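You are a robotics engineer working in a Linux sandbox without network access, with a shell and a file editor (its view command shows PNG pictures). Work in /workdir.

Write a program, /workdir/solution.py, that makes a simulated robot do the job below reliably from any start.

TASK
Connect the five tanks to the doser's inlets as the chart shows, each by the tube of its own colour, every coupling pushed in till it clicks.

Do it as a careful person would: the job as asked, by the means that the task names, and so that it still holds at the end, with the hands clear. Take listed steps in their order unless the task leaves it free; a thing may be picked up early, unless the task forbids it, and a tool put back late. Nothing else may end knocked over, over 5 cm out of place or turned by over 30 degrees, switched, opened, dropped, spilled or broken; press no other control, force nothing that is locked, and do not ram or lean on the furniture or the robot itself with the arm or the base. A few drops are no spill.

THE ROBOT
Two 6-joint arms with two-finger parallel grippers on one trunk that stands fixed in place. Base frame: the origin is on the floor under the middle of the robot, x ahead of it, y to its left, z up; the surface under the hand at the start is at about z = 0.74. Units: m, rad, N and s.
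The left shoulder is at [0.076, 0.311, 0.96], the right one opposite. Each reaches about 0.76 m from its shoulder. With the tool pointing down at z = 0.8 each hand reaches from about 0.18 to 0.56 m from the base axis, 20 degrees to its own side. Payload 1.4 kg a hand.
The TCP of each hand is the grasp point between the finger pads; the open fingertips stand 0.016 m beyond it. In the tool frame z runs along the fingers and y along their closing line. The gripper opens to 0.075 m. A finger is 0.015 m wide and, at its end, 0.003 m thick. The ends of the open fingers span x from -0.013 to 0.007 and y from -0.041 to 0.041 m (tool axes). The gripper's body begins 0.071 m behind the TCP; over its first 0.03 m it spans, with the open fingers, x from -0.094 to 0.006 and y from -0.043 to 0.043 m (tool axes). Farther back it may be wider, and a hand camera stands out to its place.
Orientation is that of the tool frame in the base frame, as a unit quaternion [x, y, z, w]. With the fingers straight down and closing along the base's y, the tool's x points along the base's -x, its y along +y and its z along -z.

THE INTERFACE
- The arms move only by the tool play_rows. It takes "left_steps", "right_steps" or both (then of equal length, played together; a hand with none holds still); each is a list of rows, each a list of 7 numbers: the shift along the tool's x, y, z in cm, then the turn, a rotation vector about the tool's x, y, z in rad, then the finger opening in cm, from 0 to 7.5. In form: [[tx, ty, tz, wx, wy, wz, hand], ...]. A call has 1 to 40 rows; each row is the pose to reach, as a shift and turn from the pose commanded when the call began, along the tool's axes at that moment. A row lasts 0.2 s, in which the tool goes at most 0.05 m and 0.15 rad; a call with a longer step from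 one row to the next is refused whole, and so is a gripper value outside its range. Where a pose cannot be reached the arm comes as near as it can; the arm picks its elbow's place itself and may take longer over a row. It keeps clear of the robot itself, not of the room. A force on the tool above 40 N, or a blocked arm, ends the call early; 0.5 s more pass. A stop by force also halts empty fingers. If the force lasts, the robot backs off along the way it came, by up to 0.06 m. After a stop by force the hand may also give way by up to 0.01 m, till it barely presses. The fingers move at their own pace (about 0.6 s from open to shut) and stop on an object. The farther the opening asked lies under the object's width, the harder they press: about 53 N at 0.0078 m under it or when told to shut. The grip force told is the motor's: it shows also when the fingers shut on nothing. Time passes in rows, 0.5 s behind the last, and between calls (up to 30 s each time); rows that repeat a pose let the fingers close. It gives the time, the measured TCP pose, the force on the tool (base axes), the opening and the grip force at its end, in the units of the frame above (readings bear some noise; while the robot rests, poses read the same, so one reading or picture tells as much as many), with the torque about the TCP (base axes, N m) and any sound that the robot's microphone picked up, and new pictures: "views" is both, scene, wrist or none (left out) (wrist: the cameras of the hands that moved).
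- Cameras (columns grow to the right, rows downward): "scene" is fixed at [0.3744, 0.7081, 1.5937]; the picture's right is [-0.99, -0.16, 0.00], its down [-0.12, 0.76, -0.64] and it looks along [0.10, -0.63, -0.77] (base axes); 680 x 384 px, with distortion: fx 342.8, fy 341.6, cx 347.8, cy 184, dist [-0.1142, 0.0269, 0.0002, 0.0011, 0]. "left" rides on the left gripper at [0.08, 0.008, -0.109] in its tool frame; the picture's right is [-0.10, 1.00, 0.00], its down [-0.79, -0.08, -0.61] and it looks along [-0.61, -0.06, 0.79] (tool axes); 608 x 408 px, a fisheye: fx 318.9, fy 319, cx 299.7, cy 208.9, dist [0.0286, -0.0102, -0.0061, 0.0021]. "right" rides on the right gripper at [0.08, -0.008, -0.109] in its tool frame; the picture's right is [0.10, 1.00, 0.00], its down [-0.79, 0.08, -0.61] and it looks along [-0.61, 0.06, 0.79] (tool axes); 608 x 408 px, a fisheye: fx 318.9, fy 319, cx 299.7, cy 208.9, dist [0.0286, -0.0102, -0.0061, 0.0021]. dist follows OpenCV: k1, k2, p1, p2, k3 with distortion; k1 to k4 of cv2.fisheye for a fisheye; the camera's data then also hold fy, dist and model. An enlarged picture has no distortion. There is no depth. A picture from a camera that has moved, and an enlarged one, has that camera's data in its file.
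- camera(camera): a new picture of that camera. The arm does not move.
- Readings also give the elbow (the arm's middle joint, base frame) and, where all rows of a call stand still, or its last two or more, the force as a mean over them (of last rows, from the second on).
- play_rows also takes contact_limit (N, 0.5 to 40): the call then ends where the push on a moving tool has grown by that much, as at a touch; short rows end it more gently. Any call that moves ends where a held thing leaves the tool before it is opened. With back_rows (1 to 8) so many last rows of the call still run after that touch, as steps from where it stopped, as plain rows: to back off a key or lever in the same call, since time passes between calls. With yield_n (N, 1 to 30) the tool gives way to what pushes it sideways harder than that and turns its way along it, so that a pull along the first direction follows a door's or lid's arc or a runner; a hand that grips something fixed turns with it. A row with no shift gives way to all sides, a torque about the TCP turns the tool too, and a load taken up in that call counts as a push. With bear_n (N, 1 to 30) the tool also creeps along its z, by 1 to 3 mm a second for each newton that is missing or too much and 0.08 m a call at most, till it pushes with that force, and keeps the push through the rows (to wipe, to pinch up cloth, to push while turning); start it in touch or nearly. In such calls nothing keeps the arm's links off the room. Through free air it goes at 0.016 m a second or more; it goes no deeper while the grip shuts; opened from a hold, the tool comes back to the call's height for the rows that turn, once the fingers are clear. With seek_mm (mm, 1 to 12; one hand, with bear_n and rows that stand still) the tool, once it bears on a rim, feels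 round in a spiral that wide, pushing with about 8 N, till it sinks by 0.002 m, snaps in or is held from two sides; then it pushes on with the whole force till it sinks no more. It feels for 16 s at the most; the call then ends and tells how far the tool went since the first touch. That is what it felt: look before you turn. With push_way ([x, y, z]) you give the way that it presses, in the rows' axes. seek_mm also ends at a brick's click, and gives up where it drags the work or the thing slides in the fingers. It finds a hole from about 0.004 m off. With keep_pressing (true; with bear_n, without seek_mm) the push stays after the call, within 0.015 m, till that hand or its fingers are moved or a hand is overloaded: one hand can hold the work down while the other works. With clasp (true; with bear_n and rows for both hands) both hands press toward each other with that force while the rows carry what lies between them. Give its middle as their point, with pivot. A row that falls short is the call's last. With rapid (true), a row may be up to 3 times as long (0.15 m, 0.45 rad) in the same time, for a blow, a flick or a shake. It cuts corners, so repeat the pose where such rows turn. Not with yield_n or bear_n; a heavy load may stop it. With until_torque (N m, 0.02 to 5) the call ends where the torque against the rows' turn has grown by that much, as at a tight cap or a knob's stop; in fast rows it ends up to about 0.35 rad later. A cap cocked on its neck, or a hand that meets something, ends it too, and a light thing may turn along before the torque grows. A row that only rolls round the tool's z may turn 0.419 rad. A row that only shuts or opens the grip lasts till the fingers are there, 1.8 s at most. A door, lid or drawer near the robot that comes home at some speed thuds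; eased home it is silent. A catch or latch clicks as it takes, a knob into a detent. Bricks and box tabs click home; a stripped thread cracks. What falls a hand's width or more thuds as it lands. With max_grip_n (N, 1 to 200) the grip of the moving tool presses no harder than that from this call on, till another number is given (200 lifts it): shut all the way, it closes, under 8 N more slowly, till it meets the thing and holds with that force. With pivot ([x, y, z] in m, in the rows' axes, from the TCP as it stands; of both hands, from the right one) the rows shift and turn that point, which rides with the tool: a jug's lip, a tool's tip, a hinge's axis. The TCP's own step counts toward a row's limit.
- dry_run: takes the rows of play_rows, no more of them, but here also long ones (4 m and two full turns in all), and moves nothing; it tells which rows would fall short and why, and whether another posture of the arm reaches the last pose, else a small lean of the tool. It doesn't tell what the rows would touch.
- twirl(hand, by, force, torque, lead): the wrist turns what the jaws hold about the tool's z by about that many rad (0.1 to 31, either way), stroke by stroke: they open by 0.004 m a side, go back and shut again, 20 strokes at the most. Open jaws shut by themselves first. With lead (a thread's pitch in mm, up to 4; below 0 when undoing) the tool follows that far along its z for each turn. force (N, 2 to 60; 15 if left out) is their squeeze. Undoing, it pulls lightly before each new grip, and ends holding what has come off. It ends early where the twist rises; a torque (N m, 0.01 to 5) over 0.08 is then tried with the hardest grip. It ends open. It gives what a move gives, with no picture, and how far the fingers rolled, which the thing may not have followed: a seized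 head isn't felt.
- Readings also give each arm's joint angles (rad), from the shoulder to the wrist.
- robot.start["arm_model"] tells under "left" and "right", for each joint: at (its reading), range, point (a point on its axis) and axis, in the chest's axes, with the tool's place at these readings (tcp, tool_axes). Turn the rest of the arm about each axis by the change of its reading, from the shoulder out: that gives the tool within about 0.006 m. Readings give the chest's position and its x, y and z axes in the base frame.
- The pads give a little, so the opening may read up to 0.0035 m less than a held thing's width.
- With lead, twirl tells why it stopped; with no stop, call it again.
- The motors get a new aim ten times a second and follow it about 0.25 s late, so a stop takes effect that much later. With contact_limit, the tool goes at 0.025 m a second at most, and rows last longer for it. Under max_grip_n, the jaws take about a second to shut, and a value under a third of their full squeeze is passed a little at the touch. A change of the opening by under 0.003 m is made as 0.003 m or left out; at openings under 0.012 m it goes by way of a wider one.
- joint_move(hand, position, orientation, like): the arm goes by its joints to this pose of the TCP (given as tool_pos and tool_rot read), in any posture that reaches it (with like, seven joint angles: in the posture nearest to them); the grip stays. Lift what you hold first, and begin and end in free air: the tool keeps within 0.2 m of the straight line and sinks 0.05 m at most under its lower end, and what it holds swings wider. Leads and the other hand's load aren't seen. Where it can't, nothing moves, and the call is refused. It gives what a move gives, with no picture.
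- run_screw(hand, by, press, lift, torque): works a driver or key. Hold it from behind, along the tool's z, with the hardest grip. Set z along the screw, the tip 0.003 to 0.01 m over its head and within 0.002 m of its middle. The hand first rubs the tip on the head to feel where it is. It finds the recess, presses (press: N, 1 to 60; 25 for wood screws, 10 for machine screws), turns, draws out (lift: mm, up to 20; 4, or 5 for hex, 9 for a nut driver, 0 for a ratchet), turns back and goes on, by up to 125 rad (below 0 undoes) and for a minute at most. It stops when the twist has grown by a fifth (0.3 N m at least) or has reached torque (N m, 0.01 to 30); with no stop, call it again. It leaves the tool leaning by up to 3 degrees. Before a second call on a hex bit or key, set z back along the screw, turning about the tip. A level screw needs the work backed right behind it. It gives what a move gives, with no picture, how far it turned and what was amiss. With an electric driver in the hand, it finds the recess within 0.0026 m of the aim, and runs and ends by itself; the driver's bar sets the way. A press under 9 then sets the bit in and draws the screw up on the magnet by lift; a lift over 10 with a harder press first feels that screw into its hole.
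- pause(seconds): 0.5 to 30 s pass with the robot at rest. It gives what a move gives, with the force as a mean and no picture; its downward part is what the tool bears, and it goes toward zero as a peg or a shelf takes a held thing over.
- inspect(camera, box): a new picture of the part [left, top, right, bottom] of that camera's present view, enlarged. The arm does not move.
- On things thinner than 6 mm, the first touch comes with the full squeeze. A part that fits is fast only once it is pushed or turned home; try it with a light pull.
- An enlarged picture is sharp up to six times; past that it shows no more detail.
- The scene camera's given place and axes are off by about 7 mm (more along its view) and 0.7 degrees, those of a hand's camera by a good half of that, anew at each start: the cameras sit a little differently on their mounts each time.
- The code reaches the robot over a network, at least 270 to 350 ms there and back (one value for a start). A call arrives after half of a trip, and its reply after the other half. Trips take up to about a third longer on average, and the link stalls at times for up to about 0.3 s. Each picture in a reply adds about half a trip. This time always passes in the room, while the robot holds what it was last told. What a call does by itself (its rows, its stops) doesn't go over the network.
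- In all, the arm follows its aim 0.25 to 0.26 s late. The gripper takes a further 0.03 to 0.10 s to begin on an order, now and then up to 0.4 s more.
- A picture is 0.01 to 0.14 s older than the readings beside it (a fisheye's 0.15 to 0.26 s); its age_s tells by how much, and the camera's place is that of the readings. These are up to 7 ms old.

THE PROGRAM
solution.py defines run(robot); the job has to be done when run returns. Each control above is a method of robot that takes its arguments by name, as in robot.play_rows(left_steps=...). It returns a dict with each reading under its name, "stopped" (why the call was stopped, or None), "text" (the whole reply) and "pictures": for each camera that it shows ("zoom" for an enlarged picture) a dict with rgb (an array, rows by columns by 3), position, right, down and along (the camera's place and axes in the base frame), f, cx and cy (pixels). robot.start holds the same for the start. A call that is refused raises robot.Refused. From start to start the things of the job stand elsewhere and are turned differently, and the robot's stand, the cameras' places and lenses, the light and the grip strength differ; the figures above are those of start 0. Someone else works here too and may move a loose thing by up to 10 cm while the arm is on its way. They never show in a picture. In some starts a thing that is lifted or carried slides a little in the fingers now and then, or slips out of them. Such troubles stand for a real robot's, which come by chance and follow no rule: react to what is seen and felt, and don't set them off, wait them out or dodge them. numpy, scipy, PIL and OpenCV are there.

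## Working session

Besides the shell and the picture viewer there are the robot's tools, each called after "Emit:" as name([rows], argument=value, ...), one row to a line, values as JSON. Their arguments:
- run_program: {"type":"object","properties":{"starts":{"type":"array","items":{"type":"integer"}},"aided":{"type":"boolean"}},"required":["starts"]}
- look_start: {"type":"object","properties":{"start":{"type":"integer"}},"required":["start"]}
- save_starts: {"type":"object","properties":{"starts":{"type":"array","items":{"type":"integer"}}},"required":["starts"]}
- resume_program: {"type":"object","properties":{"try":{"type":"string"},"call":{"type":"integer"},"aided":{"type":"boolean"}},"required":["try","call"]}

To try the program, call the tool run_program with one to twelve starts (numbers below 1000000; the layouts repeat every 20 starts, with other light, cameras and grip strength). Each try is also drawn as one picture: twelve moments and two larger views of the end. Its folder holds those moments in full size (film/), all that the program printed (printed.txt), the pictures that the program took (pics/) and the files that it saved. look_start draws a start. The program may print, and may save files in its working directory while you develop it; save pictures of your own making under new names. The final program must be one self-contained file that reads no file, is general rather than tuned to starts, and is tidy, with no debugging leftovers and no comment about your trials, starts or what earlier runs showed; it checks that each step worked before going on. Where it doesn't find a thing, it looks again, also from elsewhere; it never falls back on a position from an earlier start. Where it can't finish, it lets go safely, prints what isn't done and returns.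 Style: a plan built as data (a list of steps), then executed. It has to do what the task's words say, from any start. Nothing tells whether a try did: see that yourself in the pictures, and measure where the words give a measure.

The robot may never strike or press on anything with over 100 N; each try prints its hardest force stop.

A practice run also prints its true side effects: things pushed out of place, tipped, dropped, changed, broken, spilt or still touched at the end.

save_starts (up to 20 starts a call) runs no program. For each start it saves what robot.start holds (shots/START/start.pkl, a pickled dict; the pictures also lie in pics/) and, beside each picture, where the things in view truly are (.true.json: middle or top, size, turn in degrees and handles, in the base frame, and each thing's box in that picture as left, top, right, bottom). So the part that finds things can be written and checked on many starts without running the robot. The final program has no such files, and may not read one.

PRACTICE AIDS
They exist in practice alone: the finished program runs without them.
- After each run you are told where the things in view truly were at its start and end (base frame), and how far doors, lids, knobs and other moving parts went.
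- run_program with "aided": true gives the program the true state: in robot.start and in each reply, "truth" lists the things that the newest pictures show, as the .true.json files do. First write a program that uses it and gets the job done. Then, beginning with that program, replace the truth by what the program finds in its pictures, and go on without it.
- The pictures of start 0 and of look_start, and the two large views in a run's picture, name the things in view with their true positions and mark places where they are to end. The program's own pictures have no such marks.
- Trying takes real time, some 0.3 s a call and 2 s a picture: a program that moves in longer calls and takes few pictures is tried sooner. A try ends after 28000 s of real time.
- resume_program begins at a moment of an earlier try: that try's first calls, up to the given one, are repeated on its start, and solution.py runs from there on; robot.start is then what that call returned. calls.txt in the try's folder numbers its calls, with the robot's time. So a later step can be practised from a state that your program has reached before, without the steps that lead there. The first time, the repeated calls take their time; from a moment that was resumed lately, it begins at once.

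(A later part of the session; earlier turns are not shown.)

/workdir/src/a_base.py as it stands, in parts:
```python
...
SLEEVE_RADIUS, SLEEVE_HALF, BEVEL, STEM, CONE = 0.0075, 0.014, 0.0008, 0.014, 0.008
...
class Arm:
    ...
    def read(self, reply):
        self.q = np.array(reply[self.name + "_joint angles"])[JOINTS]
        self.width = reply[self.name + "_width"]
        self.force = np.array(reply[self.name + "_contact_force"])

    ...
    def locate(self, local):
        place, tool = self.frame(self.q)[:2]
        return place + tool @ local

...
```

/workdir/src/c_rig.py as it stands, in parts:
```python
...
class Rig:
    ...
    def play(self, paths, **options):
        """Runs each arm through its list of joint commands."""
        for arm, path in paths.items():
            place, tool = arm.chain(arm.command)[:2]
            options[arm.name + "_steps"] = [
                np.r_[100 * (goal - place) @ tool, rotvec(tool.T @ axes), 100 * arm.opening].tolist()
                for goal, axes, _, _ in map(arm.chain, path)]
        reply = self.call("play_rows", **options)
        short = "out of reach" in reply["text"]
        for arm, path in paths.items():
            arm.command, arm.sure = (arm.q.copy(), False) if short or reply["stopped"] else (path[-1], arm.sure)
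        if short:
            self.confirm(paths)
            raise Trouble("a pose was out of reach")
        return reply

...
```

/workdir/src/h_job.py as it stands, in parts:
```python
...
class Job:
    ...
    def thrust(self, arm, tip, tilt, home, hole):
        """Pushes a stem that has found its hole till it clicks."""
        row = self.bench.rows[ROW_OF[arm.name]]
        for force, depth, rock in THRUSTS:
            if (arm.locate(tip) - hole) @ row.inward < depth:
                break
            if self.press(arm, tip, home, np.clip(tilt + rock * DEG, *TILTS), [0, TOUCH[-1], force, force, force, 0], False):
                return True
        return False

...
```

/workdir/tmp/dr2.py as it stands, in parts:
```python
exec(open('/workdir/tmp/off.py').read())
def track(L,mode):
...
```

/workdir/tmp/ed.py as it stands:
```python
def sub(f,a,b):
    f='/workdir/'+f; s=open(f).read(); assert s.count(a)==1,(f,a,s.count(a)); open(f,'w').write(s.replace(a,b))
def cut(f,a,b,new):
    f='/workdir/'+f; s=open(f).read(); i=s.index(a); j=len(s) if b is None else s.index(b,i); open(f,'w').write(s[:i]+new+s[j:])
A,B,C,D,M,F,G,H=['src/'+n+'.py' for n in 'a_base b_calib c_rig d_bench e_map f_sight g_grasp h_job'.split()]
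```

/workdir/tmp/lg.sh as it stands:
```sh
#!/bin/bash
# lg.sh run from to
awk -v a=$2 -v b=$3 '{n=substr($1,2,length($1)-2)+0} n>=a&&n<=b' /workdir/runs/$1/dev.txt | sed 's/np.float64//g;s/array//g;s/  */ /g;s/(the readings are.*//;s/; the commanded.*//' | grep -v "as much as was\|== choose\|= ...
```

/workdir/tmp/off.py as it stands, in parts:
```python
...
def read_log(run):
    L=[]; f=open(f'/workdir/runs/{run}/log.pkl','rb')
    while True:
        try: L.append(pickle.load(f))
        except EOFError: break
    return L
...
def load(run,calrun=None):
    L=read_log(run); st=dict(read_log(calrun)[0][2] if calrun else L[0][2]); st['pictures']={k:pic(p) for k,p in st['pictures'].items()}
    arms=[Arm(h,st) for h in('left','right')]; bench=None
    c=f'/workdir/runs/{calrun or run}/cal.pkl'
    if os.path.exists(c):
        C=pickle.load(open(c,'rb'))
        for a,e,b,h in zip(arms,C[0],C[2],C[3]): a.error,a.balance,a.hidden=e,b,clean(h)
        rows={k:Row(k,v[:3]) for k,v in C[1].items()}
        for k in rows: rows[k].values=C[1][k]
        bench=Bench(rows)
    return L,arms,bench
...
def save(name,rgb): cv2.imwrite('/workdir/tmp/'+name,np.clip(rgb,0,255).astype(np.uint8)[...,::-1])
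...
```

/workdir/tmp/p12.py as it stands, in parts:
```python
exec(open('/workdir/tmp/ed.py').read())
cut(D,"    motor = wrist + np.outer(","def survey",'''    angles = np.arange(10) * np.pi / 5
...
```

```bash
cd /workdir && cp -r src tmp/src_035 && python - <<'E'
exec(open('/workdir/tmp/ed.py').read())
sub(C,'''        for arm, path in paths.items():
            arm.command, arm.sure = (arm.q.copy(), False) if short or reply["stopped"] else (path[-1], arm.sure)
''','''        for arm, path in paths.items():
            arm.command = path[-1]
        # A stop sets the commanded pose of both hands back to the measured one.
        for arm in self.arms if reply["stopped"] else paths if short else []:
            arm.command, arm.sure = arm.q.copy(), False
''')
sub(H,'''            if (arm.locate(tip) - hole) @ row.inward < depth:
                break
''','''            if (arm.locate(tip) - hole) @ row.inward < depth or arm.width < SLEEVE_RADIUS:
                break
''')
E
bash tmp/lg.sh 035_start84 395 425 260; echo; bash tmp/lg.sh 035_start81 390 420; echo; bash tmp/lg.sh 035_start87 235 258; echo;  bash tmp/lg.sh 035_start83 635 990
cat runs/03[0-5]*/dev.txt | grep -o "('[lr]', 0.01[0-9]*" | awk '{print $2}' | sort | uniq -c | tr '\n' ' '
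```

```text
[396] == present
[400] sight_held [-3.4 -0.5 9. ] tilt 53.9 yaw -1.8 at [438.2 318.9 799.2] true None
[401] sight_held [-2.8 0.3 13.2] tilt 47.0 yaw 0.0 at [443.8 37.8 792. ] true None
[402] == plug
[403] press 7 False 54 aim [499.9 322.1 777.9] at [499.3 320.8 782.1] [-10.4 0.6 2.9]
[404] press 7 False 54 aim [499.9 323. 775. ] at [498.8 322. 779.4] [-10.5 0.5 2.9]
[405] sight_hole [498.8 322.9 793.9] [-0. 0.8 4. ]
[405] sight_held [-3.5 -0.3 9.2] tilt 54.0 yaw -1.0 at [474. 322.6 779.4] true None
[406] press 7 False 54 aim [500.7 323.9 790. ] at [503.1 321.1 797. ] [-6.8 0.3 -0.9]
[406] up 0.15
[407] press 24 False 54 aim [511.7 324. 790. ] at [507. 322.2 794. ] [-11.5 -0.8 9.9]
[408] !! ['stopped in row 11 (left hand): the arm was blocked
[408] press 31 False 54 aim [511.7 324. 790. ] at [507.1 321.7 795.5] [-6.5 -1.5 3.4]
[409] !! ['left hand out of reach, : row 8 (row 8: joint 4 at its end ; short by 0.037 m and 0.14 rad)', 'heard: snap', 'stopped in row 9 (left hand): the arm was blocked
[410] press TROUBLE a pose was out of reach
[410] END a pose was out of reach
[411] == lay
[412] !! ['heard: pop']
[412] laying_place [343.3 394.8 747.5]
[412] laying_place [ 352.3 -182.2 747.5]
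[423] == check_couplings

[393] plan_shift 1.6 []
[393] plan_connection ['red [425 506] yaw 83 reach 0 t0 l-18 o27 c0.9', 'red [377 -32] yaw -113 reach 4 F t0 l-25 o13 c4.2'] 
[393] == take
[396] sight_sleeve l [424.4 506.2 744.3] 86 true None
[397] sight_tube r [ 1.3 -0.6 0. ] 1
[401] sight_sleeve l [425.4 505.7 745. ] 86 true None
[402] sight_tube r [ 0.3 -0.1 0. ] 1
[409] grip [('l', 0.0134, ([422.9, 507.6, 758.2]), 0), ('r', 0.0, ([371. , -28.3, 759.1]), 0)]
[417] END the right hand missed its tube

[243] plan_shift 78.1 [('yellow', 14)] ['yellow [417 54] yaw 83 reach 25 F t0 l10 o16 c5.6'] [411.6 421.7] 88
[243] == take
[246] sight_tube l [ 2.1 -0.2 0. ] -1
[248] sight_tube l [-0.1 0. 0. ] -1
[252] grip [('l', 0.0037, ([416.2, 54.1, 757.5]), 0)]
[255] == shift
[257] !! ['stopped in row 3 (left hand): the held thing left the tool
[257] END stopped in row 3 (left hand): the held thing left the tool

[639] plan_shift 14.6 [('purple', 13)] ['purple [ 392 -190] yaw -98 reach 0 t0 l0 o22 c13.1'] [ 421.5 -200.3] -64
[639] == take
[642] sight_sleeve r [ 389.5 -188.1 748.5] -99 true None
[646] sight_sleeve r [ 390.5 -189.9 748.9] -100 true None
[652] grip [('r', 0.0046, ([ 397.2, -181.6, 774.3]), -2)]
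[659] END the right hand missed its tube
[673] plan_shift 16.3 [('purple', 15)]
[673] plan_connection ['purple [433 391] yaw 89 reach 0 t0 l-0 o33 c0.0', 'purple [391 -95] yaw -99 reach 10 F t0 l-0 o19 c14.8'] 
[673] == take
[676] sight_sleeve l [434.7 394. 747. ] 86 true None
[677] sight_tube r [ 1.5 -0.3 0. ] -2
[680] sight_sleeve l [434.2 394.2 747.2] 86 true None
[681] sight_tube r [-0.8 0.2 0. ] 0
[688] grip [('l', 0.0137, ([429.7, 390.9, 755.1]), 0), ('r', 0.0034, ([392.2, -98.2, 756.4]), 0)]
[692] == lift
[696] == regrasp
[696] resting_place purple [383 410] yaw 90 reach 0 t47 l0 o34 c0.0
[707] sight_sleeve l [378.8 397.9 749.3] 72 true None
[711] sight_sleeve l [378.9 398.4 750.2] 73 true None
[715] grip [('l', 0.0133, ([377.8, 387.6, 756.3]), 47)]
[718] == regrasp
[718] resting_place purple [ 383 -389] yaw -90 reach 0 t47 l0 o34 c0.0
[729] sight_sleeve r [ 379.6 -374.1 749.4] -109 true None
[729] END the purple tube has moved
[730] == lay
[730] laying_place [378. 340.8 747.5]
[739] == check_couplings
[744] sight_gap red rack -2.1 None
[745] sight_gap yellow rack -2.2 None
[746] sight_gap green rack -2.4 None
[747] sight_gap blue rack -2.1 None
[751] sight_gap red doser -2.4 None
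[752] sight_gap yellow doser -2.4 None
[753] sight_gap green doser -2.2 None
[754] sight_gap blue doser -2.2 None
[767] plan_shift 1.5 []
[767] plan_connection ['purple [383 321] yaw 83 reach 0 t47 l0 o33 c-1.0', 'purple [ 384 -237] yaw -114 reach 0 F t0 l-0 o33 c0.4'] 
[767] == take
[770] sight_sleeve l [379.5 326.3 750.8] 84 true None
[771] sight_sleeve r [ 383.6 -232.6 753.3] -108 true None
[775] sight_sleeve l [379.7 326.3 751.4] 84 true None
[776] sight_sleeve r [ 383.4 -234.1 752.5] -108 true None
[783] grip [('l', 0.0137, ([375.7, 315.4, 756.2]), 46), ('r', 0.0137, ([ 386.7, -235.7, 757.9]), 0)]
[786] == lift
[790] == regrasp
[790] resting_place purple [ 383 -389] yaw -90 reach 0 t47 l0 o34 c0.0
[801] sight_sleeve r [ 406.6 -348.4 749.2] -76 true None
[805] sight_sleeve r [ 418. -345.7 750.3] -62 true None
[809] grip [('r', 0.0, ([ 413.7, -336.8, 756.5]), 47)]
[815] END the right hand missed its tube
[816] == lay
[816] laying_place [381. 340.8 747.5]
[825] == check_couplings
[830] sight_gap red rack -2.4 None
[831] sight_gap yellow rack -2.5 None
[832] sight_gap green rack -2.7 None
[833] sight_gap blue rack -2.3 None
[837] sight_gap red doser -1.7 None
[838] sight_gap yellow doser -1.7 None
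[839] sight_gap green doser -1.5 None
[840] sight_gap blue doser -1.5 None
[849] plan_shift 1.5 []
[849] plan_connection ['purple [388 313] yaw 83 reach 0 t47 l0 o33 c2.0', 'purple [ 401 -233] yaw -101 reach 0 t0 l0 o33 c0.0'] 
[849] == take
[852] sight_sleeve TROUBLE the purple coupling is not seen where it was
[852] END the purple coupling is not seen where it was
[866] plan_shift 1.5 []
[866] plan_connection ['purple [390 315] yaw 85 reach 0 t47 l0 o31 c5.0', 'purple [ 400 -238] yaw -106 reach 0 t0 l0 o33 c0.0'] 
[866] == take
[869] sight_sleeve TROUBLE the purple coupling is not seen where it was
[869] END the purple coupling is not seen where it was
[870] == check_couplings
[875] sight_gap red rack -1.2 None
[876] sight_gap yellow rack -1.4 None
[877] sight_gap green rack -1.5 None
[878] sight_gap blue rack -1.2 None
[882] sight_gap red doser -1.7 None
[883] sight_gap yellow doser -1.4 None
[884] sight_gap green doser -1.3 None
[885] sight_gap blue doser -1.4 None
[898] plan_shift 9.5 [('purple', 8)] ['purple [389 315] yaw 81 reach 0 t0 l-0 o27 c9.0'] [420.9 313.6] 74
[898] == take
[901] sight_sleeve l [387.8 321.8 744.6] 79 true None
[904] sight_sleeve l [386.9 321.3 745.1] 80 true None
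[910] grip [('l', 0.0137, ([386.7, 319.8, 756. ]), 0)]
[913] == shift
[934] plan_shift 12.1 [('purple', 11)]
[934] plan_connection ['purple [403 305] yaw 74 reach 0 t47 l0 o22 c10.6', 'purple [ 398 -240] yaw -97 reach 0 t0 l0 o33 c0.0'] 
[934] == take
[937] sight_sleeve TROUBLE the purple coupling is not seen where it was
[937] END the purple coupling is not seen where it was
[947] plan_shift 15.4 [('purple', 14)] ['purple [ 401 -235] yaw -96 reach 0 t0 l0 o33 c0.0'] [ 398.1 -290.7] -86
[947] == take
[950] sight_sleeve r [ 403.1 -230.2 748.3] -102 true None
[954] sight_sleeve r [ 405.6 -228.8 746. ] -83 true None
[960] grip [('r', 0.0137, ([ 401.3, -226.8, 756.3]), 0)]
[963] == shift
[980] plan_shift 1.5 []
[980] plan_connection ['purple [318 256] yaw 77 reach 0 t0 l-0 o26 c3.0', 'purple [ 397 -296] yaw -91 reach 0 t0 l0 o33 c0.0'] 
[980] == take
[983] sight_sleeve l [318.5 260.2 749.1] 81 true None
[984] sight_sleeve r [ 395.1 -296.7 744.4] -88 true None
[987] sight_sleeve l [318.9 259.9 749.1] 81 true None
[988] sight_sleeve r [ 396.7 -299.3 744.5] -88 true None
      1 0.0118       1 0.0128       1 0.0131      33 0.0132      74 0.0133      70 0.0134      23 0.0135      23 0.0136      47 0.0137      21 0.0138       3 0.0139 
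```

```bash
cd /workdir && cat src/f_sight.py; cat > tmp/pz.py <<'E'
exec(open('/workdir/tmp/off.py').read())
run=sys.argv[1]; ns=[int(x) for x in sys.argv[2].split(',')]; cols=int(sys.argv[3]); S=int(sys.argv[4]) if len(sys.argv)>4 else 330
L=read_log(run); ims=[]
for n in ns:
    for k,p in L[n][2]['pictures'].items():
        im=cv2.imdecode(p['rgb'],1); im=cv2.resize(im,(S,S*im.shape[0]//im.shape[1])); im=cv2.copyMakeBorder(im,0,max(0,S-im.shape[0]),0,0,0)[:S]
        cv2.putText(im,str(n),(5,20),0,.6,(255,0,0),2); ims.append(im)
while len(ims)%cols: ims.append(ims[0]*0)
save('a.jpg',np.vstack([np.hstack(ims[i:i+cols]) for i in range(0,len(ims),cols)]))
E
python tmp/pz.py 035_start83 642,646,729,771,801,805,852,869,901,937,950,954 4
```

```text
# -------------------------------------------------------------- close looks

def chroma(rgb, colour):
    """How strongly each pixel shows the colour."""
    red, green, blue = cv2.split(rgb)
    return {"red": red - np.maximum(green, blue) - np.abs(green - blue),
            "yellow": np.minimum(red, 1.3 * green) - blue,
            "green": green - np.maximum(red, blue),
            "blue": np.minimum(blue - red, 2.5 * (green - red) + 8),
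            "purple": np.minimum(1.5 * (red - green), blue - green)}[colour]


def outline(eye, middle, axis):
    """Points on a sleeve's visible outline, their outward normals and their places along the axis."""
    across = unit(np.cross(axis, Z))
    angles = np.linspace(0, 2 * np.pi, 48, endpoint=False)
    spokes = np.outer(np.cos(angles), across) + np.outer(np.sin(angles), np.cross(axis, across))
    parts = []
    for end in (-1, 1):
        rim = middle + end * (SLEEVE_HALF - BEVEL) * axis + (SLEEVE_RADIUS - BEVEL) * spokes
        normal = unit(np.cross(np.cross(axis, spokes), rim - eye))
        normal *= np.sign((normal * (spokes + end * axis)).sum(1))[:, None]
        seen = ((spokes * (rim - eye)).sum(1) < 0) != (end * (rim - eye) @ axis < 0)
        parts.append(np.c_[rim + BEVEL * normal, normal, np.full(48, end * (SLEEVE_HALF - BEVEL))][seen])
    aside = np.cross(axis, np.cross(eye - middle, axis))
    share, places = SLEEVE_RADIUS / np.linalg.norm(aside), np.linspace(-0.012, 0.012, 12)
    for side in (-1, 1) if share < 0.7 else ():
        normal = unit(aside) * share + side * np.cross(axis, unit(aside)) * np.sqrt(1 - share ** 2)
        parts.append(np.c_[middle + np.outer(places, axis) + SLEEVE_RADIUS * normal, np.tile(normal, (12, 1)), places])
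    parts = np.concatenate(parts)
    for place, radius in BEYOND_SLEEVE:
        rays, ball = unit(parts[:, :3] - eye), middle + place * axis - eye
        behind = rays @ ball < np.linalg.norm(parts[:, :3] - eye, axis=1) + 0.001
        parts = parts[~behind | (np.linalg.norm(np.cross(rays, ball), axis=1) > radius)]
    return parts[:, :3], parts[:, 3:6], parts[:, 6]


def fit_sleeve(view, colour, middle, axis, expected):
    """Fits a sleeve to the edges of its colour. Gives its middle, its axis and the share of its outline that agrees."""
    plain = cv2.GaussianBlur(chroma(view.rgb, colour), (0, 0), 0.8)
    # Reflections wash the colour out toward the edges, so at first a part of its strength counts as all of it.
    full = np.percentile(view.sample(outline(view.eye, middle, axis)[0][None] * 0.6 + 0.4 * middle, plain), 75)
    flat = np.tanh(plain / max(0.35 * full, 10)) * 100
    pixel = np.linalg.norm(middle - view.eye) / view.focal[0]
    for reach, image in ((0.004, flat), (0.0025, flat), (0.0015, flat), (0.001, flat), (0.0005, plain)):
        points, normals, places = outline(view.eye, middle, axis)
        steps = np.linspace(-1, 1, 41) * max(reach, 3 * pixel)
        profiles = view.sample(points[:, None] + steps[:, None] * normals[:, None], image)
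        fall = -gaussian_filter1d(profiles, 1.5, axis=1, order=1, mode="nearest")
        edge = (fall * np.exp(-0.5 * (steps / steps[-1]) ** 2)).argmax(1)
        strength = fall[np.arange(len(edge)), edge]
        weight = np.clip(strength / max(np.percentile(strength, 75), 0.2), 0, 1) * (edge % 40 > 0)
        rays = unit(points + steps[edge, None] * normals - view.eye)
        normals = unit(normals - rays * (normals * rays).sum(1, keepdims=True))
        noise = max(0.5 * pixel, 0.0001, reach / 8)

        def gaps(values):
            slant = normals @ unit(values[3:])
            extent = places * slant + (SLEEVE_RADIUS - BEVEL) * np.sqrt(1 - slant ** 2) + BEVEL
            return (normals @ (values[:3] - view.eye) + extent) / noise

        def misses(values):
            robust = 0.5 * weight * np.sign(gaps(values)) * 1.5 * np.sqrt(np.log1p((gaps(values) / 1.5) ** 2))
            return np.r_[robust, expected(values[:3], unit(values[3:])), 100 * (values[3:] @ values[3:] - 1)]

        values = least_squares(misses, np.r_[middle, axis], method="lm", x_scale=[0.001] * 3 + [0.05] * 3).x
        middle, axis = values[:3], unit(values[3:])
    return middle, axis, np.mean((np.abs(gaps(values)) < 2.5) & (weight > 0.25))


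def patch_of(view, colour, point, yaw, length, width, strength):
    """How strongly a level patch round the point shows the colour, and the patch's points. The rack's face mirrors
    what lies before it, but dimly."""
    points = grid(point, heading(yaw), heading(yaw + np.pi / 2), *(np.arange(-size / 2, size / 2, 0.0005) for size in (length, width)))
    rgb = view.sample(points)
    return np.maximum(chroma(rgb, colour), 1) * (colour_labels(rgb, strength) == list(COLOURS).index(colour)), points


def sight_sleeve(view, colour, point, yaw, size):
    """The middle and the yaw of a sleeve that lies near the point."""
    guesses, best = [], (None, None, 0.0)
    for strength in (1.0, 0.55):
        patch, points = patch_of(view, colour, point, yaw, size, size, strength)
        thick, strong = (cv2.GaussianBlur(part, (0, 0), 12, borderType=cv2.BORDER_CONSTANT) for part in (np.sign(patch), patch))
        if thick.max() > 0.5:
            guesses.append(points[thick * strong > 0.75 * (thick * strong).max()].mean(0))
    for (turn, shift), guess in itertools.product(GUESSES, [*guesses, point]):
        guess = np.r_[(guess + shift * heading(yaw))[:2], TABLE + SLEEVE_RADIUS]

        def expected(middle, axis):
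            return np.r_[(middle - guess) / [0.01, 0.01, 0.003], (axis - heading(yaw)) / [0.3, 0.3, 0.04]]

        fit = fit_sleeve(view, colour, guess, heading(yaw + turn), expected)
        middle, axis, agrees = best = max(best, fit, key=lambda fit: fit[2])
        if agrees > 0.95:
            break
    if agrees < 0.6 or not guesses:
        raise Trouble(f"the {colour} coupling is not seen where it was")
    return middle, np.arctan2(axis[1], axis[0])


def sight_tube(view, colour, point, yaw, size):
    """The point of a tube's line that is next to the given one, and the yaw there."""
    patch, points = patch_of(view, colour, point, yaw, 0.032, min(size, 0.05), 0.55)
    patch = gaussian_filter1d(patch, 4, axis=1)
    rows = np.flatnonzero(patch.max(1) > 0.3 * patch.max())
    if len(rows) > 20:
        along, aside = ((points[rows, patch[rows].argmax(1)] - point) @ rot(Z * yaw))[:, :2].T
        slope, offset = siegelslopes(aside, along)
        near = np.abs(aside - slope * along - offset) < 0.002
        if near.sum() > 20:
            slope, offset = np.polyfit(along[near], aside[near], 1)
            return point + offset * heading(yaw + np.pi / 2), yaw + np.arctan(slope)
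    raise Trouble(f"the {colour} tube is not where it was")


def sight_held(view, colour):
    """The middle and the axis, in the tool frame, of the sleeve that the fingers hold ready for plugging."""
    aim, _, up = axes_of(pose_of(HELD, 0, PLUG_TILT))
    steps = np.arange(-0.016, 0.016, 0.0004)
    rear = HELD - 0.4 * SLEEVE_HALF * aim
    points = grid(rear, up, Y, steps, steps)
    mask = colour_labels(view.sample(view.tcp + points @ view.tool.T)) == list(COLOURS).index(colour)
    if mask.sum() < 400:
        raise Trouble(f"the {colour} coupling is not in the hand")
    wide = mask.sum(1) > 0.7 * mask.sum(1).max()
    best = (None, None, 0.0)
    # A label behind the sleeve can mislead the first guess.
    for height, turn in ((steps[wide].max() - 0.0055, 0), *itertools.product((0, -0.003, 0.003), (0, -0.15, 0.15))):
        guess = HELD + up * height

        def expected(middle, axis):
            off, slant = (middle - view.tcp) @ view.tool - guess, axis @ view.tool
            return np.array([off @ aim / 0.003, off[1] / 0.004, off @ up / 0.004, slant[1] / 0.02, slant @ up / 0.08])

        fit = fit_sleeve(view, colour, view.tcp + view.tool @ guess, view.tool @ unit(aim + turn * up), expected)
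        middle, axis, agrees = best = max(best, fit, key=lambda fit: fit[2])
        if agrees > 0.55:
            break
    if agrees < 0.35:
        raise Trouble(f"the {colour} coupling is not clearly seen in the hand")
    return (middle - view.tcp) @ view.tool, axis @ view.tool


def sight_stem(view, colour):
    """The tip of the held coupling's stem in the tool frame, and the tilt of the hand that holds the stem level."""
    middle, axis = sight_held(view, colour)
    return middle + (SLEEVE_HALF + STEM) * axis, np.clip(np.arctan2(axis[2], -axis[0]), *TILTS)


def sight_gap(view, colour, row, socket):
    """How far the sleeve in this socket stands off the face, or None if it is not seen there."""
    seated = socket - SLEEVE_HALF * row.inward

    def expected(middle, axis):
        return np.r_[(middle - seated) / [0.02, 0.004, 0.001], (axis - row.inward) / 0.04]

    middle, _, agrees = max((fit_sleeve(view, colour, seated - gap * row.inward, row.inward, expected)
                             for gap in (0.0, -0.004, 0.004, 0.009)), key=lambda fit: fit[2])
    inside = view.sample(grid(middle, row.inward, row.leftward, *np.outer((0.010, 0.005), np.linspace(-1, 1, 15))))
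    filled = np.mean(colour_labels(inside, 0.55) == list(COLOURS).index(colour))
    return (seated - middle) @ row.inward if agrees > 0.5 and filled > 0.3 else None


def sight_hole(view, row, socket):
    """The middle of the socket's hole on the face, or None if it is not seen."""
    steps = np.arange(-0.016, 0.016, 0.0002)
    points = grid(socket, Z, row.leftward, steps, steps)
    grey = cv2.GaussianBlur(view.sample(points).mean(2), (0, 0), 1.5)
    radii = np.hypot(*np.meshgrid(*[np.arange(-28, 29) * 0.0002] * 2))
    match = cv2.matchTemplate(grey, np.clip((radii - 0.003) / 0.0008, 0, 1).astype(np.float32), cv2.TM_CCOEFF_NORMED)
    best = np.unravel_index(match.argmax(), match.shape)
    return points[best[0] + 28, best[1] + 28] if match[best] > 0.6 else None
```

View /workdir/tmp/a.jpg

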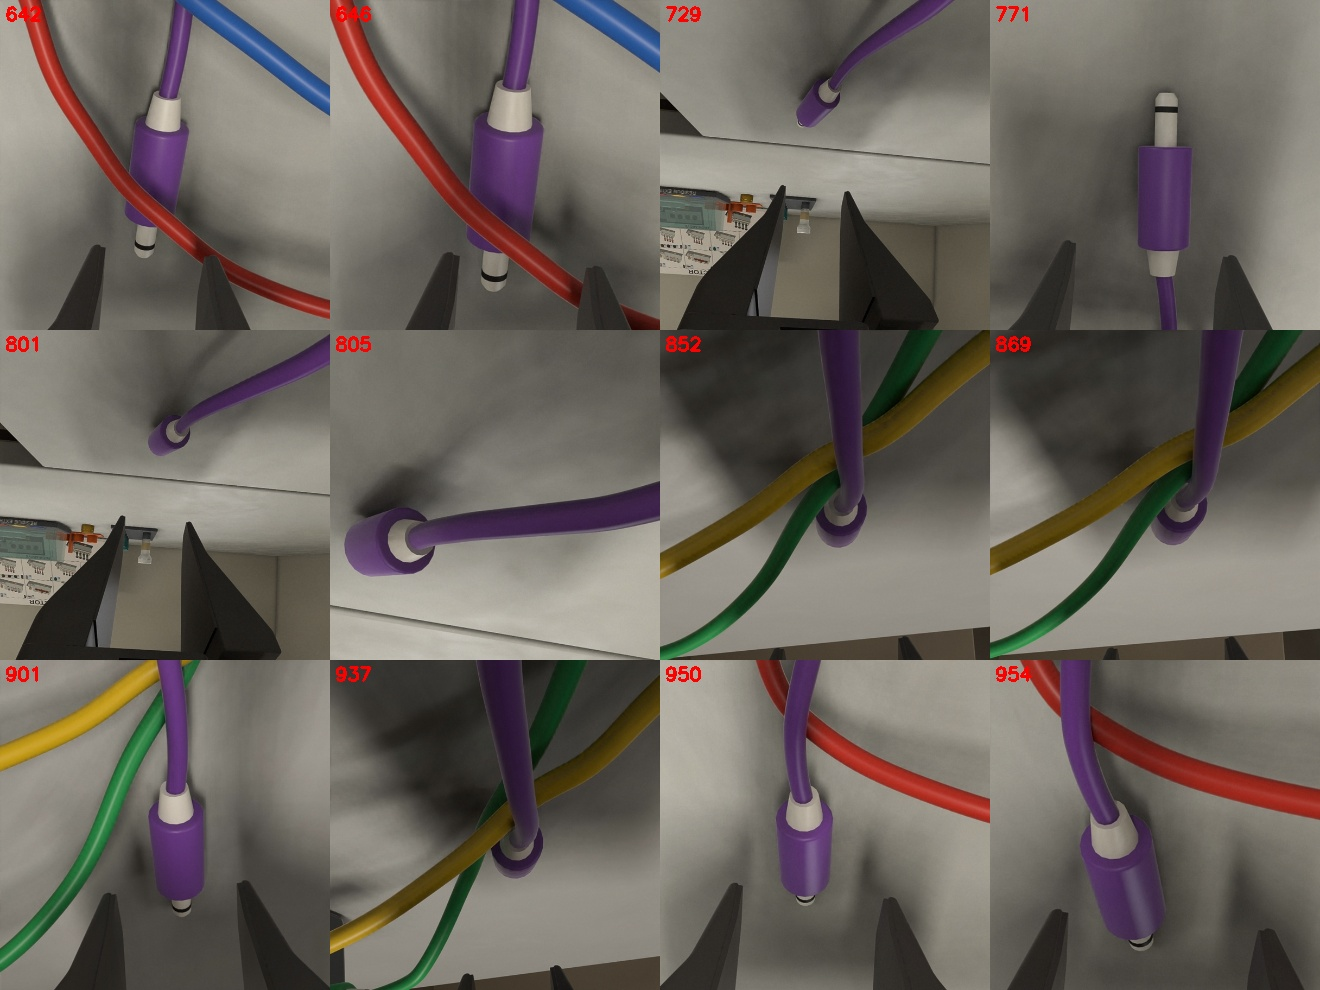

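```bash
cd /workdir && cat src/g_grasp.py src/g_order.py src/e_map.py src/d_bench.py
```

```text
# ------------------------------------------------------------------ grasps

@dataclass
class Grasp:
    """A way to take one end of a tube from the table."""
    colour: str
    point: np.ndarray
    yaw: float
    reach: float = 0.0  # from the sleeve's middle along the tube
    flipped: bool = False  # the hand faces the tube's middle
    tilt: float = 0.0
    lean: float = 0.0
    opening: float = 0.034
    cost: float = 0.0
    stem: tuple = None  # once seen in the hand: the stem's tip in the tool frame, and the tilt that holds it level

    @property
    def radius(self):
        return TUBE_RADIUS if self.reach else SLEEVE_RADIUS

    def pose(self, height=0.0):
        """The hand's pose with the open fingers that high over the table."""
        local = HELD if self.tilt else np.array([-0.002, 0, FINGERTIP - self.radius])
        yaw = (self.yaw + np.pi * self.flipped + np.pi) % (2 * np.pi) - np.pi
        pose = placing(local, self.point, yaw, self.tilt, self.lean)
        back = rot(Z * yaw) @ rot(X * self.lean) @ Z
        pose[:3] += back * (height + (self.opening / 2 + 0.003) * abs(np.tan(self.lean)))
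        return pose

    def clearance(self, arm, bench, margin=0.12):
        """How far the hand stays from solid things on its way down; below zero if it cannot go there."""
        return min(bench.clearance(arm, self.pose(height), self.opening, margin) for height in (0, HOVER))


def side_gap(foreign, point, yaw, length=0.016):
    """How far to the side of a point the nearest foreign thing lies."""
    along, aside = ((foreign - point) @ rot(Z * yaw))[:, :2].T
    return np.abs(aside[np.abs(along) < length]).min(initial=0.05)


def best_grasp(arm, tube, table, failed, to_plug):
    """The grasp of this hand's end with the most room, away from the spots where one has failed."""
    foreign, options = table.foreign(tube.colour), []
    for reach in (0.0, *np.arange(0.035, 0.13 if to_plug else 0.25, 0.01)):
        point, yaw = tube.spot(arm.side, reach)
        grasp = Grasp(tube.colour, point, yaw, reach)
        point[2] = TABLE + grasp.radius
        room = side_gap(foreign, point, yaw) - grasp.radius
        play = np.clip(min(room, table.bench.foot(point) - grasp.radius) / 2 - 0.0015, 0.0035, 0.009)
        grasp.opening = 2 * (grasp.radius + play)
        grasp.cost = (15 * reach + (reach > 0) + 500 * max(0.012 - room, 0) + 1000 * max(0.006 - room, 0)
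                      + 3 * sum(np.linalg.norm(point - spot) < 0.015 for spot in failed)
                      + (12 if reach else 3) * any(table.bench.encloses(colour, point, 0) for colour in table.bench.connected))
        # Leaning fingers stay higher the wider they are open; next to its sleeve a tube is raised enough for that.
        for flipped, lean in itertools.product((False, True), (0, 10, 18, 25)[:3 if not reach else 4 if reach < 0.05 else 2]):
            away = -np.sign(np.sin(yaw)) * (-1 if flipped else 1)
            options.append(replace(grasp, flipped=flipped, lean=away * lean * DEG,
                                   opening=2 * (grasp.radius + min(play, 0.011 - 0.00027 * lean)),
                                   cost=grasp.cost + 0.4 * flipped + 0.05 * lean))
        if to_plug and not reach:
            options.append(replace(grasp, tilt=PLUG_TILT, cost=grasp.cost - 1))
    best = None
    for option in sorted(options, key=lambda option: option.cost):
        if best and option.cost >= best.cost:
            break
        clearance = option.clearance(arm, table.bench)
        option.cost += 200 * max(0.014 - clearance, 0)
        if clearance > 0.003 and not (best and best.cost < option.cost):
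            best = option
    return best


def resting_place(arm, table):
    """A free spot where the held end can be put down and its sleeve taken again, ready for plugging."""
    bench, held, foreign, options = table.bench, arm.held, table.foreign(arm.held.colour), []
    for back, out, turn in itertools.product(np.arange(0.07, 0.185, 0.01), np.arange(0.2, 0.56, 0.02), (0, 12)):
        point = np.array([bench.face - back, bench.middle + arm.side * out, TABLE + SLEEVE_RADIUS])
        yaw = arm.side * (90 - turn) * DEG
        room = min(side_gap(foreign, point, yaw, 0.035), side_gap(foreign, point - held.reach * heading(yaw), yaw))
        cost = 200 * max(0.035 - room, 0) + 4 * out + 12 * abs(back - 0.12) + 0.04 * turn
        if SIDE_LIMITS[0] < point[1] and point[1] - bench.middle < SIDE_LIMITS[1]:
            options.append((cost + 10 * max(0.34 - out, 0) * bool(bench.plugged), point, yaw))
    for _, point, yaw in sorted(options, key=lambda option: option[0]):
        again = Grasp(held.colour, point, yaw, tilt=PLUG_TILT)
        down = replace(held, point=point - held.reach * heading(yaw) + (held.radius - SLEEVE_RADIUS) * Z,
                       yaw=yaw, lean=0.0)
        inner = replace(again, point=point - 0.02 * heading(yaw), yaw=yaw + arm.side * 8 * DEG)
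        if min(grasp.clearance(arm, bench) for grasp in (inner, again, down)) > 0.012:
            return down, again
    raise Trouble(f"there is no place to put the {held.colour} tube down")


def laying_place(arm, table):
    """A free spot for the held end, near its line, that none of the other tubes' loops will run round."""
    bench, held, foreign, options = table.bench, arm.held, table.foreign(arm.held.colour), []
    sockets = [bench.socket(colour, kind)[1] for colour in COLOURS if colour != held.colour for kind in PITCH]
    y, yaw = (min(sockets) + max(sockets)) / 2 + arm.side * (TUBE_LENGTH / 2 - 0.004), arm.side * 90 * DEG
    for kind in PITCH:
        if (held.colour, kind) in bench.plugged:
            y = bench.socket(held.colour, kind)[1] + arm.side * (TUBE_LENGTH - 0.09)
    for back in np.arange(0.06, 0.186, 0.003):
        point = np.array([bench.face - back, y, TABLE + held.radius])
        room = min(side_gap(foreign, point, yaw, 0.03), side_gap(foreign, point - held.reach * heading(yaw), yaw))
        cost = 200 * max(0.026 - room, 0) + 12 * abs(point[0] - held.point[0]) + 60 * max(0.075 - back, back - 0.17, 0)
        options.append((cost, point - held.reach * heading(yaw)))
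    return min(options, key=lambda option: option[0])[1]


def carrying(arm, bench, point, yaw):
    """The pose that holds the grasped point there with the end at that yaw, or as near to both as the arm can."""
    ways = itertools.product(np.arange(-90, 91, 10), np.arange(-6, 15), (0, 10, -10))
    for turn, shift, lean in sorted(ways, key=lambda way: abs(way[0]) + 12 * abs(way[1]) + 0.5 * abs(way[2])):
        pose = replace(arm.held, point=point + X * shift / 100, yaw=yaw + turn * DEG, lean=lean * DEG).pose()
        if bench.clearance(arm, pose, 2 * arm.held.radius, 0.08) > 0.012:
            return pose
    raise Trouble(f"the {arm.name} hand cannot carry its end to {point.round(2)}")


# --------------------------------------------------------------- the order

def knots(covers):
    """How many of the pairs (upper, lower) belong to tubes that lie, by way of others or not, on each other."""
    above = set(covers)
    for via in COLOURS:
        above |= {(top, bottom) for top, one in above for other, bottom in above if one == other == via}
    return sum((lower, upper) in above for upper, lower in covers)


def best_order(bench, lines, covers, hard):
    """The order in which the tubes get least in each other's way, and its cost. A tube that lies on another would be
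    carried off with it. A sleeve is hard to grip beside another tube, at the foot of a panel or inside a loop; hard
    lists the colour, place and cost of ends that are known to be so."""
    colours = list(lines)
    points = np.array([line[np.linspace(0, len(line) - 1, 60).astype(int)] for line in lines.values()])
    ends, thickness = points[:, [0, -1]], np.r_[[SLEEVE_RADIUS] * 2, [TUBE_RADIUS] * 56, [SLEEVE_RADIUS] * 2]
    back = bench.face - ends[..., 0]
    cramped = ((back < 0.026) & (np.abs(ends[..., 1] - bench.middle) < 0.33)).sum(1)
    gaps = (np.linalg.norm(ends[:, :, None, None] - points, axis=4) - thickness).min(3)
    # The price of taking the tube of each row before that of each column.
    price = np.clip(500 * (0.018 - gaps), 0, 4).sum(1) + 0.5 * cramped + 0.05 * (back.sum(1) > back.sum(1)[:, None])
    inside = {colour: (bench.encloses(colour, ends) * np.where(back < 0.08, 4, 1.5)).sum(1) for colour in COLOURS}
    price += [inside[colour] for colour in colours]
    for upper, lower in covers:
        price[colours.index(lower), colours.index(upper)] += 20
    known = np.array([sum(cost for which, point, cost in hard if which == colour and np.linalg.norm(pair - point, axis=1).min() < 0.03)
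                      for colour, pair in zip(colours, ends)]) / 2
    orders, (firsts, laters) = np.array(list(itertools.permutations(range(len(lines))))), np.triu_indices(len(lines), 1)
    costs = price[orders[:, firsts], orders[:, laters]].sum(1) + known[orders[:, 0]]
    always = 10 * knots(covers) + 4 * cramped.sum() + known.sum() + sum(inside[colour].sum() for colour in bench.connected)
    return [colours[k] for k in orders[costs.argmin()]], costs.min() + always


def lies_on(piece, tube):
    """Whether a piece of tube, laid down from its last point to its first, comes to lie on that tube."""
    x, y = tube.line[tube.line[:, 1].argsort(), :2].T
    beside = (piece[:, 1] > y[0] - 0.02) & (piece[:, 1] < y[-1] + 0.02)
    aside = piece[:, 0] - np.interp(piece[:, 1], y, x)
    close = (beside & (np.abs(aside) < 0.005))[:2 * len(piece) // 3]
    return close.any() or (beside.any() and aside[beside][0] * aside[beside][-1] < 0)


def best_shift(arm, grasp, table, hard):
    """Where the grasped end is best drawn or swung to: the cost of the order then, the place and its yaw there."""
    bench, tube, foreign = table.bench, table.tubes[grasp.colour], table.foreign(grasp.colour)
    line, lines = tube.line[::arm.side], {colour: other.line for colour, other in table.tubes.items()}
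    pivot = int(np.clip(tube.free(arm.side) - 12, 20, min(280 + 600 * grasp.reach, len(line) - 170)))
    covers = [(upper, lower, tube.place(arm.side, point) if upper == tube.colour else pivot)
              for upper, lower, point in table.covers]
    drag = 0.005 + 0.003 * sum(tube.colour in cover[:2] for cover in covers)
    options = [(np.inf, None, None)]
    for turn, pull in itertools.product(np.arange(-28, 29, 2) * DEG, range(0, 170, 15)):
        yaw = arm.side * 90 * DEG + turn
        piece = line[pivot] + np.outer(np.arange(pivot + pull, 0, -1) / 1000, heading(yaw))
        swung = abs(np.cross(unit(line[0] - line[pivot]), piece[0] - line[0])[2]) > 0.025
        if (not bench.holds(piece[0]) or (swung and pivot < 1000 * grasp.reach + 30) or not (swung or pull > 15)
                or any(np.diff(bench.encloses(colour, np.array([line[0], piece[0]]), 0)) for colour in bench.connected)):
            continue
        after = [(upper, lower) for upper, lower, place in covers if place >= pivot or not swung]
        after += [(tube.colour, other.colour) for other in table.tubes.values() if other is not tube
                  and lies_on(piece, other) and (swung or (tube.colour, other.colour) not in after)]
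        # The far end may or may not follow.
        costs = [best_order(bench, lines | {tube.colour: np.r_[piece, line[pivot:len(line) - drawn]]}, after, hard)[1]
                 for drawn in {0, pull}]
        cost = (0.8 * max(costs) + 0.2 * min(costs)
                + 100 * max(0.02 - side_gap(foreign, piece[0], yaw, 0.03), 0) + 4 * abs(piece[0, 0] - line[0, 0])
                + drag * pull + 0.3 * abs(turn) + 20 * max(piece[0, 0] + 0.06 - bench.face, 0))
        options.append((cost, piece[0], yaw))
    return min(options, key=lambda option: option[0])


# --------------------------------------------------------------- the tubes

class Tube:
    """A tube as it lies: its line from the left sleeve to the right one, a point for each millimetre."""

    def __init__(self, colour, line, loose, breaks):
        self.colour, self.line, self.loose = colour, line, loose
        self.breaks = breaks  # each colour that hides this tube, and where it begins and ends to do so

    def place(self, side, point):
        """How many millimetres from one sleeve's middle the line passes the point."""
        return np.linalg.norm(self.line[::side] - point, axis=1).argmin()

    def free(self, side):
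        """How many millimetres of this end have nothing lying on them."""
        return min((self.place(side, point) for _, *points in self.breaks for point in points), default=len(self.line))

    def spot(self, side, reach):
        """The point that far from one sleeve's middle, and the yaw of the way to that end."""
        line, k = self.line[::side], int(reach * 1000)
        way = line[max(k - 12, 0)] - line[max(k + 12, 40)]
        return line[k].copy(), np.arctan2(way[1], way[0])


class TableMap:
    """The table from above, a cell for each millimetre, with the tubes that lie on it."""

    def __init__(self, bench, views, earlier=None):
        self.bench = bench
        self.corner = np.array([bench.face + 0.08, bench.middle + 0.56, TABLE + 0.005])
        points = grid(self.corner, -X, -Y, np.arange(320) / 1000, np.arange(1160) / 1000)
        self.rgb, best = np.zeros(points.shape, np.float32), np.zeros(points.shape[:2])
        for view in views:
            near = view.sees(points) * (1 + 0.3 * (view is not view.whole)) / np.linalg.norm(points - view.eye, axis=2)
            better = (near > best) & ~bench.hides(view.eye, points)
            self.rgb[better], best[better] = view.sample(points)[better], near[better]
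        self.labels = colour_labels(self.rgb)
        self.tubes = {colour: tube for colour in COLOURS if (tube := self.trace(colour))}
        # Two colours can blend into a third, so a tube counts as lying on another only where it passes by.
        self.covers = [(upper, lower, first) for lower, tube in self.tubes.items() for upper, first, last in tube.breaks
                       if self.passes(upper, first) or self.passes(upper, last)]
        # A crossing that a loop has come to hide is still there.
        self.covers += [(upper, lower, point) for upper, lower, point in (earlier.covers if earlier else ())
                        if self.passes(upper, point) and self.passes(lower, point)
                        and any(colour in bench.connected and np.linalg.norm(first - point) < 0.025
                                for colour, first, _ in self.tubes[lower].breaks)]

    def passes(self, colour, point):
        return colour in self.tubes and np.linalg.norm(self.tubes[colour].line - point, axis=1).min() < 0.008

    def points(self, cells):
        return self.corner - np.c_[cells, np.zeros(len(cells))] / 1000

    def cells(self, points):
        cells = np.round((self.corner - points)[..., :2] * 1000).astype(int)
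        return np.clip(cells, 0, np.array(self.labels.shape) - 1)

    def sleeves(self, own, count):
        thick, found = cv2.GaussianBlur(own.astype(np.float32), (0, 0), 5), []
        while len(found) < count and thick.max() > 0.55:
            row, column = np.unravel_index(thick.argmax(), thick.shape)
            near = np.argwhere(thick > 0.8 * thick.max())
            found.append(near[np.hypot(*(near - [row, column]).T) < 22].mean(0).round().astype(int))
            cv2.circle(thick, (int(column), int(row)), 35, 0, -1)
        return sorted(found, key=lambda cell: cell[1])

    def trace(self, colour):
        loose = [side for side, kind in ((1, "rack"), (-1, "doser")) if (colour, kind) not in self.bench.plugged]
        own = self.labels == list(COLOURS).index(colour)
        ends = self.sleeves(own, len(loose))
        if not loose or len(ends) < len(loose):
            return None
        if len(loose) == 1:
            fast = self.cells(self.bench.socket(colour, "doser" if loose == [1] else "rack") - 0.08 * X)
            ends = [ends[0], fast][::loose[0]]
        cost = np.where(self.labels >= 0, 5, 15) * (1 - cv2.GaussianBlur(own.astype(np.float32), (0, 0), 1.2)) + 1
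        path = cheapest_path(cost, *ends)
        line = gaussian_filter1d(path.astype(float), 3, axis=0, mode="nearest")
        line[[0, -1]] = ends
        along = np.r_[0, np.linalg.norm(np.diff(line, axis=0), axis=1).cumsum()]
        line = np.transpose([np.interp(np.arange(along[-1]), along, part) for part in line.T])
        return Tube(colour, self.points(line), loose, self.breaks(path[32:-32], own)) if len(line) > 200 else None

    def breaks(self, path, own):
        """The other colours that show where a tube's own colour is broken."""
        found, labels = [], self.labels[tuple(path.T)]
        for first, last in np.flatnonzero(np.diff(np.r_[True, own[tuple(path.T)], True])).reshape(-1, 2):
            counts = np.bincount(labels[first:last] + 1, minlength=6)[1:]
            found += [(colour, *self.points(path[[first, last - 1]])) for colour, count in zip(COLOURS, counts) if count > 1]
        return found

    def foreign(self, colour):
        """Points of all other tubes and their couplings."""
        mask = ((self.labels >= 0) & (self.labels != list(COLOURS).index(colour))).astype(np.uint8)
        mask = cv2.morphologyEx(mask, cv2.MORPH_OPEN, np.ones((2, 2), np.uint8))
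        for tube in (tube for tube in self.tubes.values() if tube.colour != colour):
            mask[tuple(self.cells(tube.line).T)] = 1
            for side in tube.loose:
                middle, yaw = tube.spot(side, 0)
                ends = self.cells(middle + np.outer([-SLEEVE_HALF - CONE, SLEEVE_HALF + STEM], heading(yaw)))
                cv2.line(mask, *ends[:, ::-1].tolist(), 1, 7)
        return self.points(np.argwhere(mask))


def cheapest_path(cost, start, end):
    number = np.arange(cost.size).reshape(cost.shape)
    pairs = [(number[:, 1:], number[:, :-1], 1), (number[1:], number[:-1], 1),
             (number[1:, 1:], number[:-1, :-1], 2 ** 0.5), (number[1:, :-1], number[:-1, 1:], 2 ** 0.5)]
    one, other = (np.concatenate([pair[k].ravel() for pair in pairs]) for k in (0, 1))
    length = np.concatenate([np.full(pair[0].size, pair[2]) for pair in pairs])
    graph = coo_matrix((length * (cost.flat[one] + cost.flat[other]), (one, other)), (cost.size, cost.size))
    before = dijkstra(graph.tocsr(), False, number[tuple(end)], True)[1]
    path = [number[tuple(start)]]
    while before[path[-1]] >= 0:
        path.append(before[path[-1]])
    return np.transpose(np.unravel_index(path, cost.shape))


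# --------------------------------------------------------------- the bench

class Bench:
    """The rack, the doser and the couplings that are plugged into them."""

    def __init__(self, rows):
        self.rows = rows
        self.face, self.middle, _ = np.mean([row.middle for row in rows.values()], 0)
        self.numbers = {}
        self.plugged = set()

    def socket(self, colour, kind):
        return self.rows[kind].sockets[self.numbers[colour, kind]]

    def boxes(self):
        """Each solid thing as its row and its least and greatest depth, side and height."""
        for kind, row in self.rows.items():
            for near, far, half, top in BODIES[kind]:
                yield row, np.array([near, -half, TABLE]), np.array([far, half, top])
        for colour, kind in self.plugged:
            row = self.rows[kind]
            socket = row.local(self.socket(colour, kind))
            yield row, socket - [0.055, SLEEVE_RADIUS, SLEEVE_RADIUS], socket + [0, SLEEVE_RADIUS, SLEEVE_RADIUS]

    def encloses(self, colour, points, margin=1):
        """Which points the loop that this tube makes when connected runs round or, with a margin, close by."""
        left, right = (self.socket(colour, kind)[1] for kind in PITCH)
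        back = self.face - points[..., 0]
        half = (left - right) / 2 * np.sqrt(1 - np.clip((back - 0.08) / 0.19, 0, 1) ** 2)
        return np.abs(points[..., 1] - (left + right) / 2) < half + margin * np.interp(back, (0.06, 0.10), (0.065, 0.008))

    def foot(self, point):
        """How far a point lies before the foot of a panel; 1 if it lies beside both."""
        return min((-row.local(point)[0] for row in self.rows.values() if abs(row.local(point)[1]) < 0.165), default=1.0)

    def holds(self, point):
        """Whether an end may be put down there."""
        return 0.04 < self.face - point[0] < 0.185 and SIDE_LIMITS[0] < point[1] < self.middle + SIDE_LIMITS[1]

    @property
    def connected(self):
        return [colour for colour in COLOURS if all((colour, kind) in self.plugged for kind in PITCH)]

    def clearance(self, arm, pose, opening, margin):
        """How far the hand stays from solid things; below zero also where its joints lack that margin."""
        if not arm.reaches(pose, margin):
            return -1.0
        q = arm.solve(pose)
        points, reckoned = (hand_points(arm, frame, opening) for frame in (arm.frame(q), arm.chain(q)))
        least = (reckoned[:, 0] - np.interp(reckoned[:, 2], *TRUNK)).min()
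        for row, low, high in self.boxes():
            out = np.abs(row.local(points) - (low + high) / 2) - (high - low) / 2
            least = min(least, (np.linalg.norm(np.maximum(out, 0), axis=1) + np.minimum(out.max(1), 0)).min())
        return least

    def hides(self, eye, points):
        hidden = np.zeros(points.shape[:-1], bool)
        for row, low, high in itertools.islice(self.boxes(), sum(map(len, BODIES.values()))):
            start, ray = row.local(eye), row.local(points) - row.local(eye) + 1e-9
            cuts = (np.array([low - [0, 0.005, 0], high + 0.005]) - start)[:, None, None] / ray
            hidden |= cuts.min(0).max(-1) < np.minimum(cuts.max(0).min(-1), 1.001)
        return hidden


def hand_points(arm, frame, opening):
    """Points on the outside of the fingers, the gripper, the camera and the wrist's motor. The fingers count as
    thinner toward their tips than they are, since a fingertip may slide down a panel."""
    place, tool, axes, _ = frame
    sections = np.r_[np.linspace([0.016, -0.013, opening / 2 - 0.004], [-0.071, -0.094, 0.043], 10),
                     np.linspace([-0.085, -0.094, 0.043], [-0.14, -0.094, 0.043], 4)]
    local = [[x, side * half, z] for z, front, half in sections
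             for x in np.linspace(front, 0.007, 5) for side in (-1, 0, 1)]
    local += [arm.mount[0] + [0.012, side * 0.015, 0] for side in (-1, 0, 1)]
    wrist = place + tool @ [-0.044, 0, -0.1665]
    outward = axes[4] * np.sign(axes[4] @ (wrist - arm.point[0]))
    angles = np.arange(10) * np.pi / 5
    ring = 0.03 * (np.outer(np.cos(angles), tool[:, 2]) + np.outer(np.sin(angles), np.cross(outward, tool[:, 2])))
    return np.concatenate([place + np.array(local) @ tool.T, *[wrist + out * outward + ring for out in np.linspace(0, 0.1, 5)]])


def survey(rig):
    """Finds the two rows of sockets and calibrates the arms on them."""
    views, found = [], []

    def look_from(poses):
        rig.reach(dict(zip(rig.arms, poses)))
        for view in rig.look(rig.arms):
            views.append(view)
            found.extend((view, *row) for row in socket_rows(view, dark_spots(view)))

    rig.confirm(rig.arms)
    rig.grip({arm: 0.075 for arm in rig.arms})
    for x, y, z, tilt in SEARCH_VIEWS:
        look_from([pose_of([x, y + arm.side * 0.175, z], 0, tilt * DEG) for arm in rig.arms])
        if {kind for _, kind, _, _ in found} == set(PITCH):
            break
    else:
        raise Trouble("the rack and the doser were not both found")
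    middles = [np.median([places[2] for _, k, places, _ in found if k == kind], 0) for kind in PITCH]
    for spots in CALIBRATION_VIEWS:
        look_from([pose_of([middle[0] - back, middle[1] + y, z], yaw * DEG, tilt * DEG)
                   for middle, (back, y, z, yaw, tilt) in zip(middles, spots)])
    rows, miss = calibrate(rig.arms, views, found)
    if miss > 1.0:
        raise Trouble("the arms could not be calibrated")
    return Bench(rows), views
```

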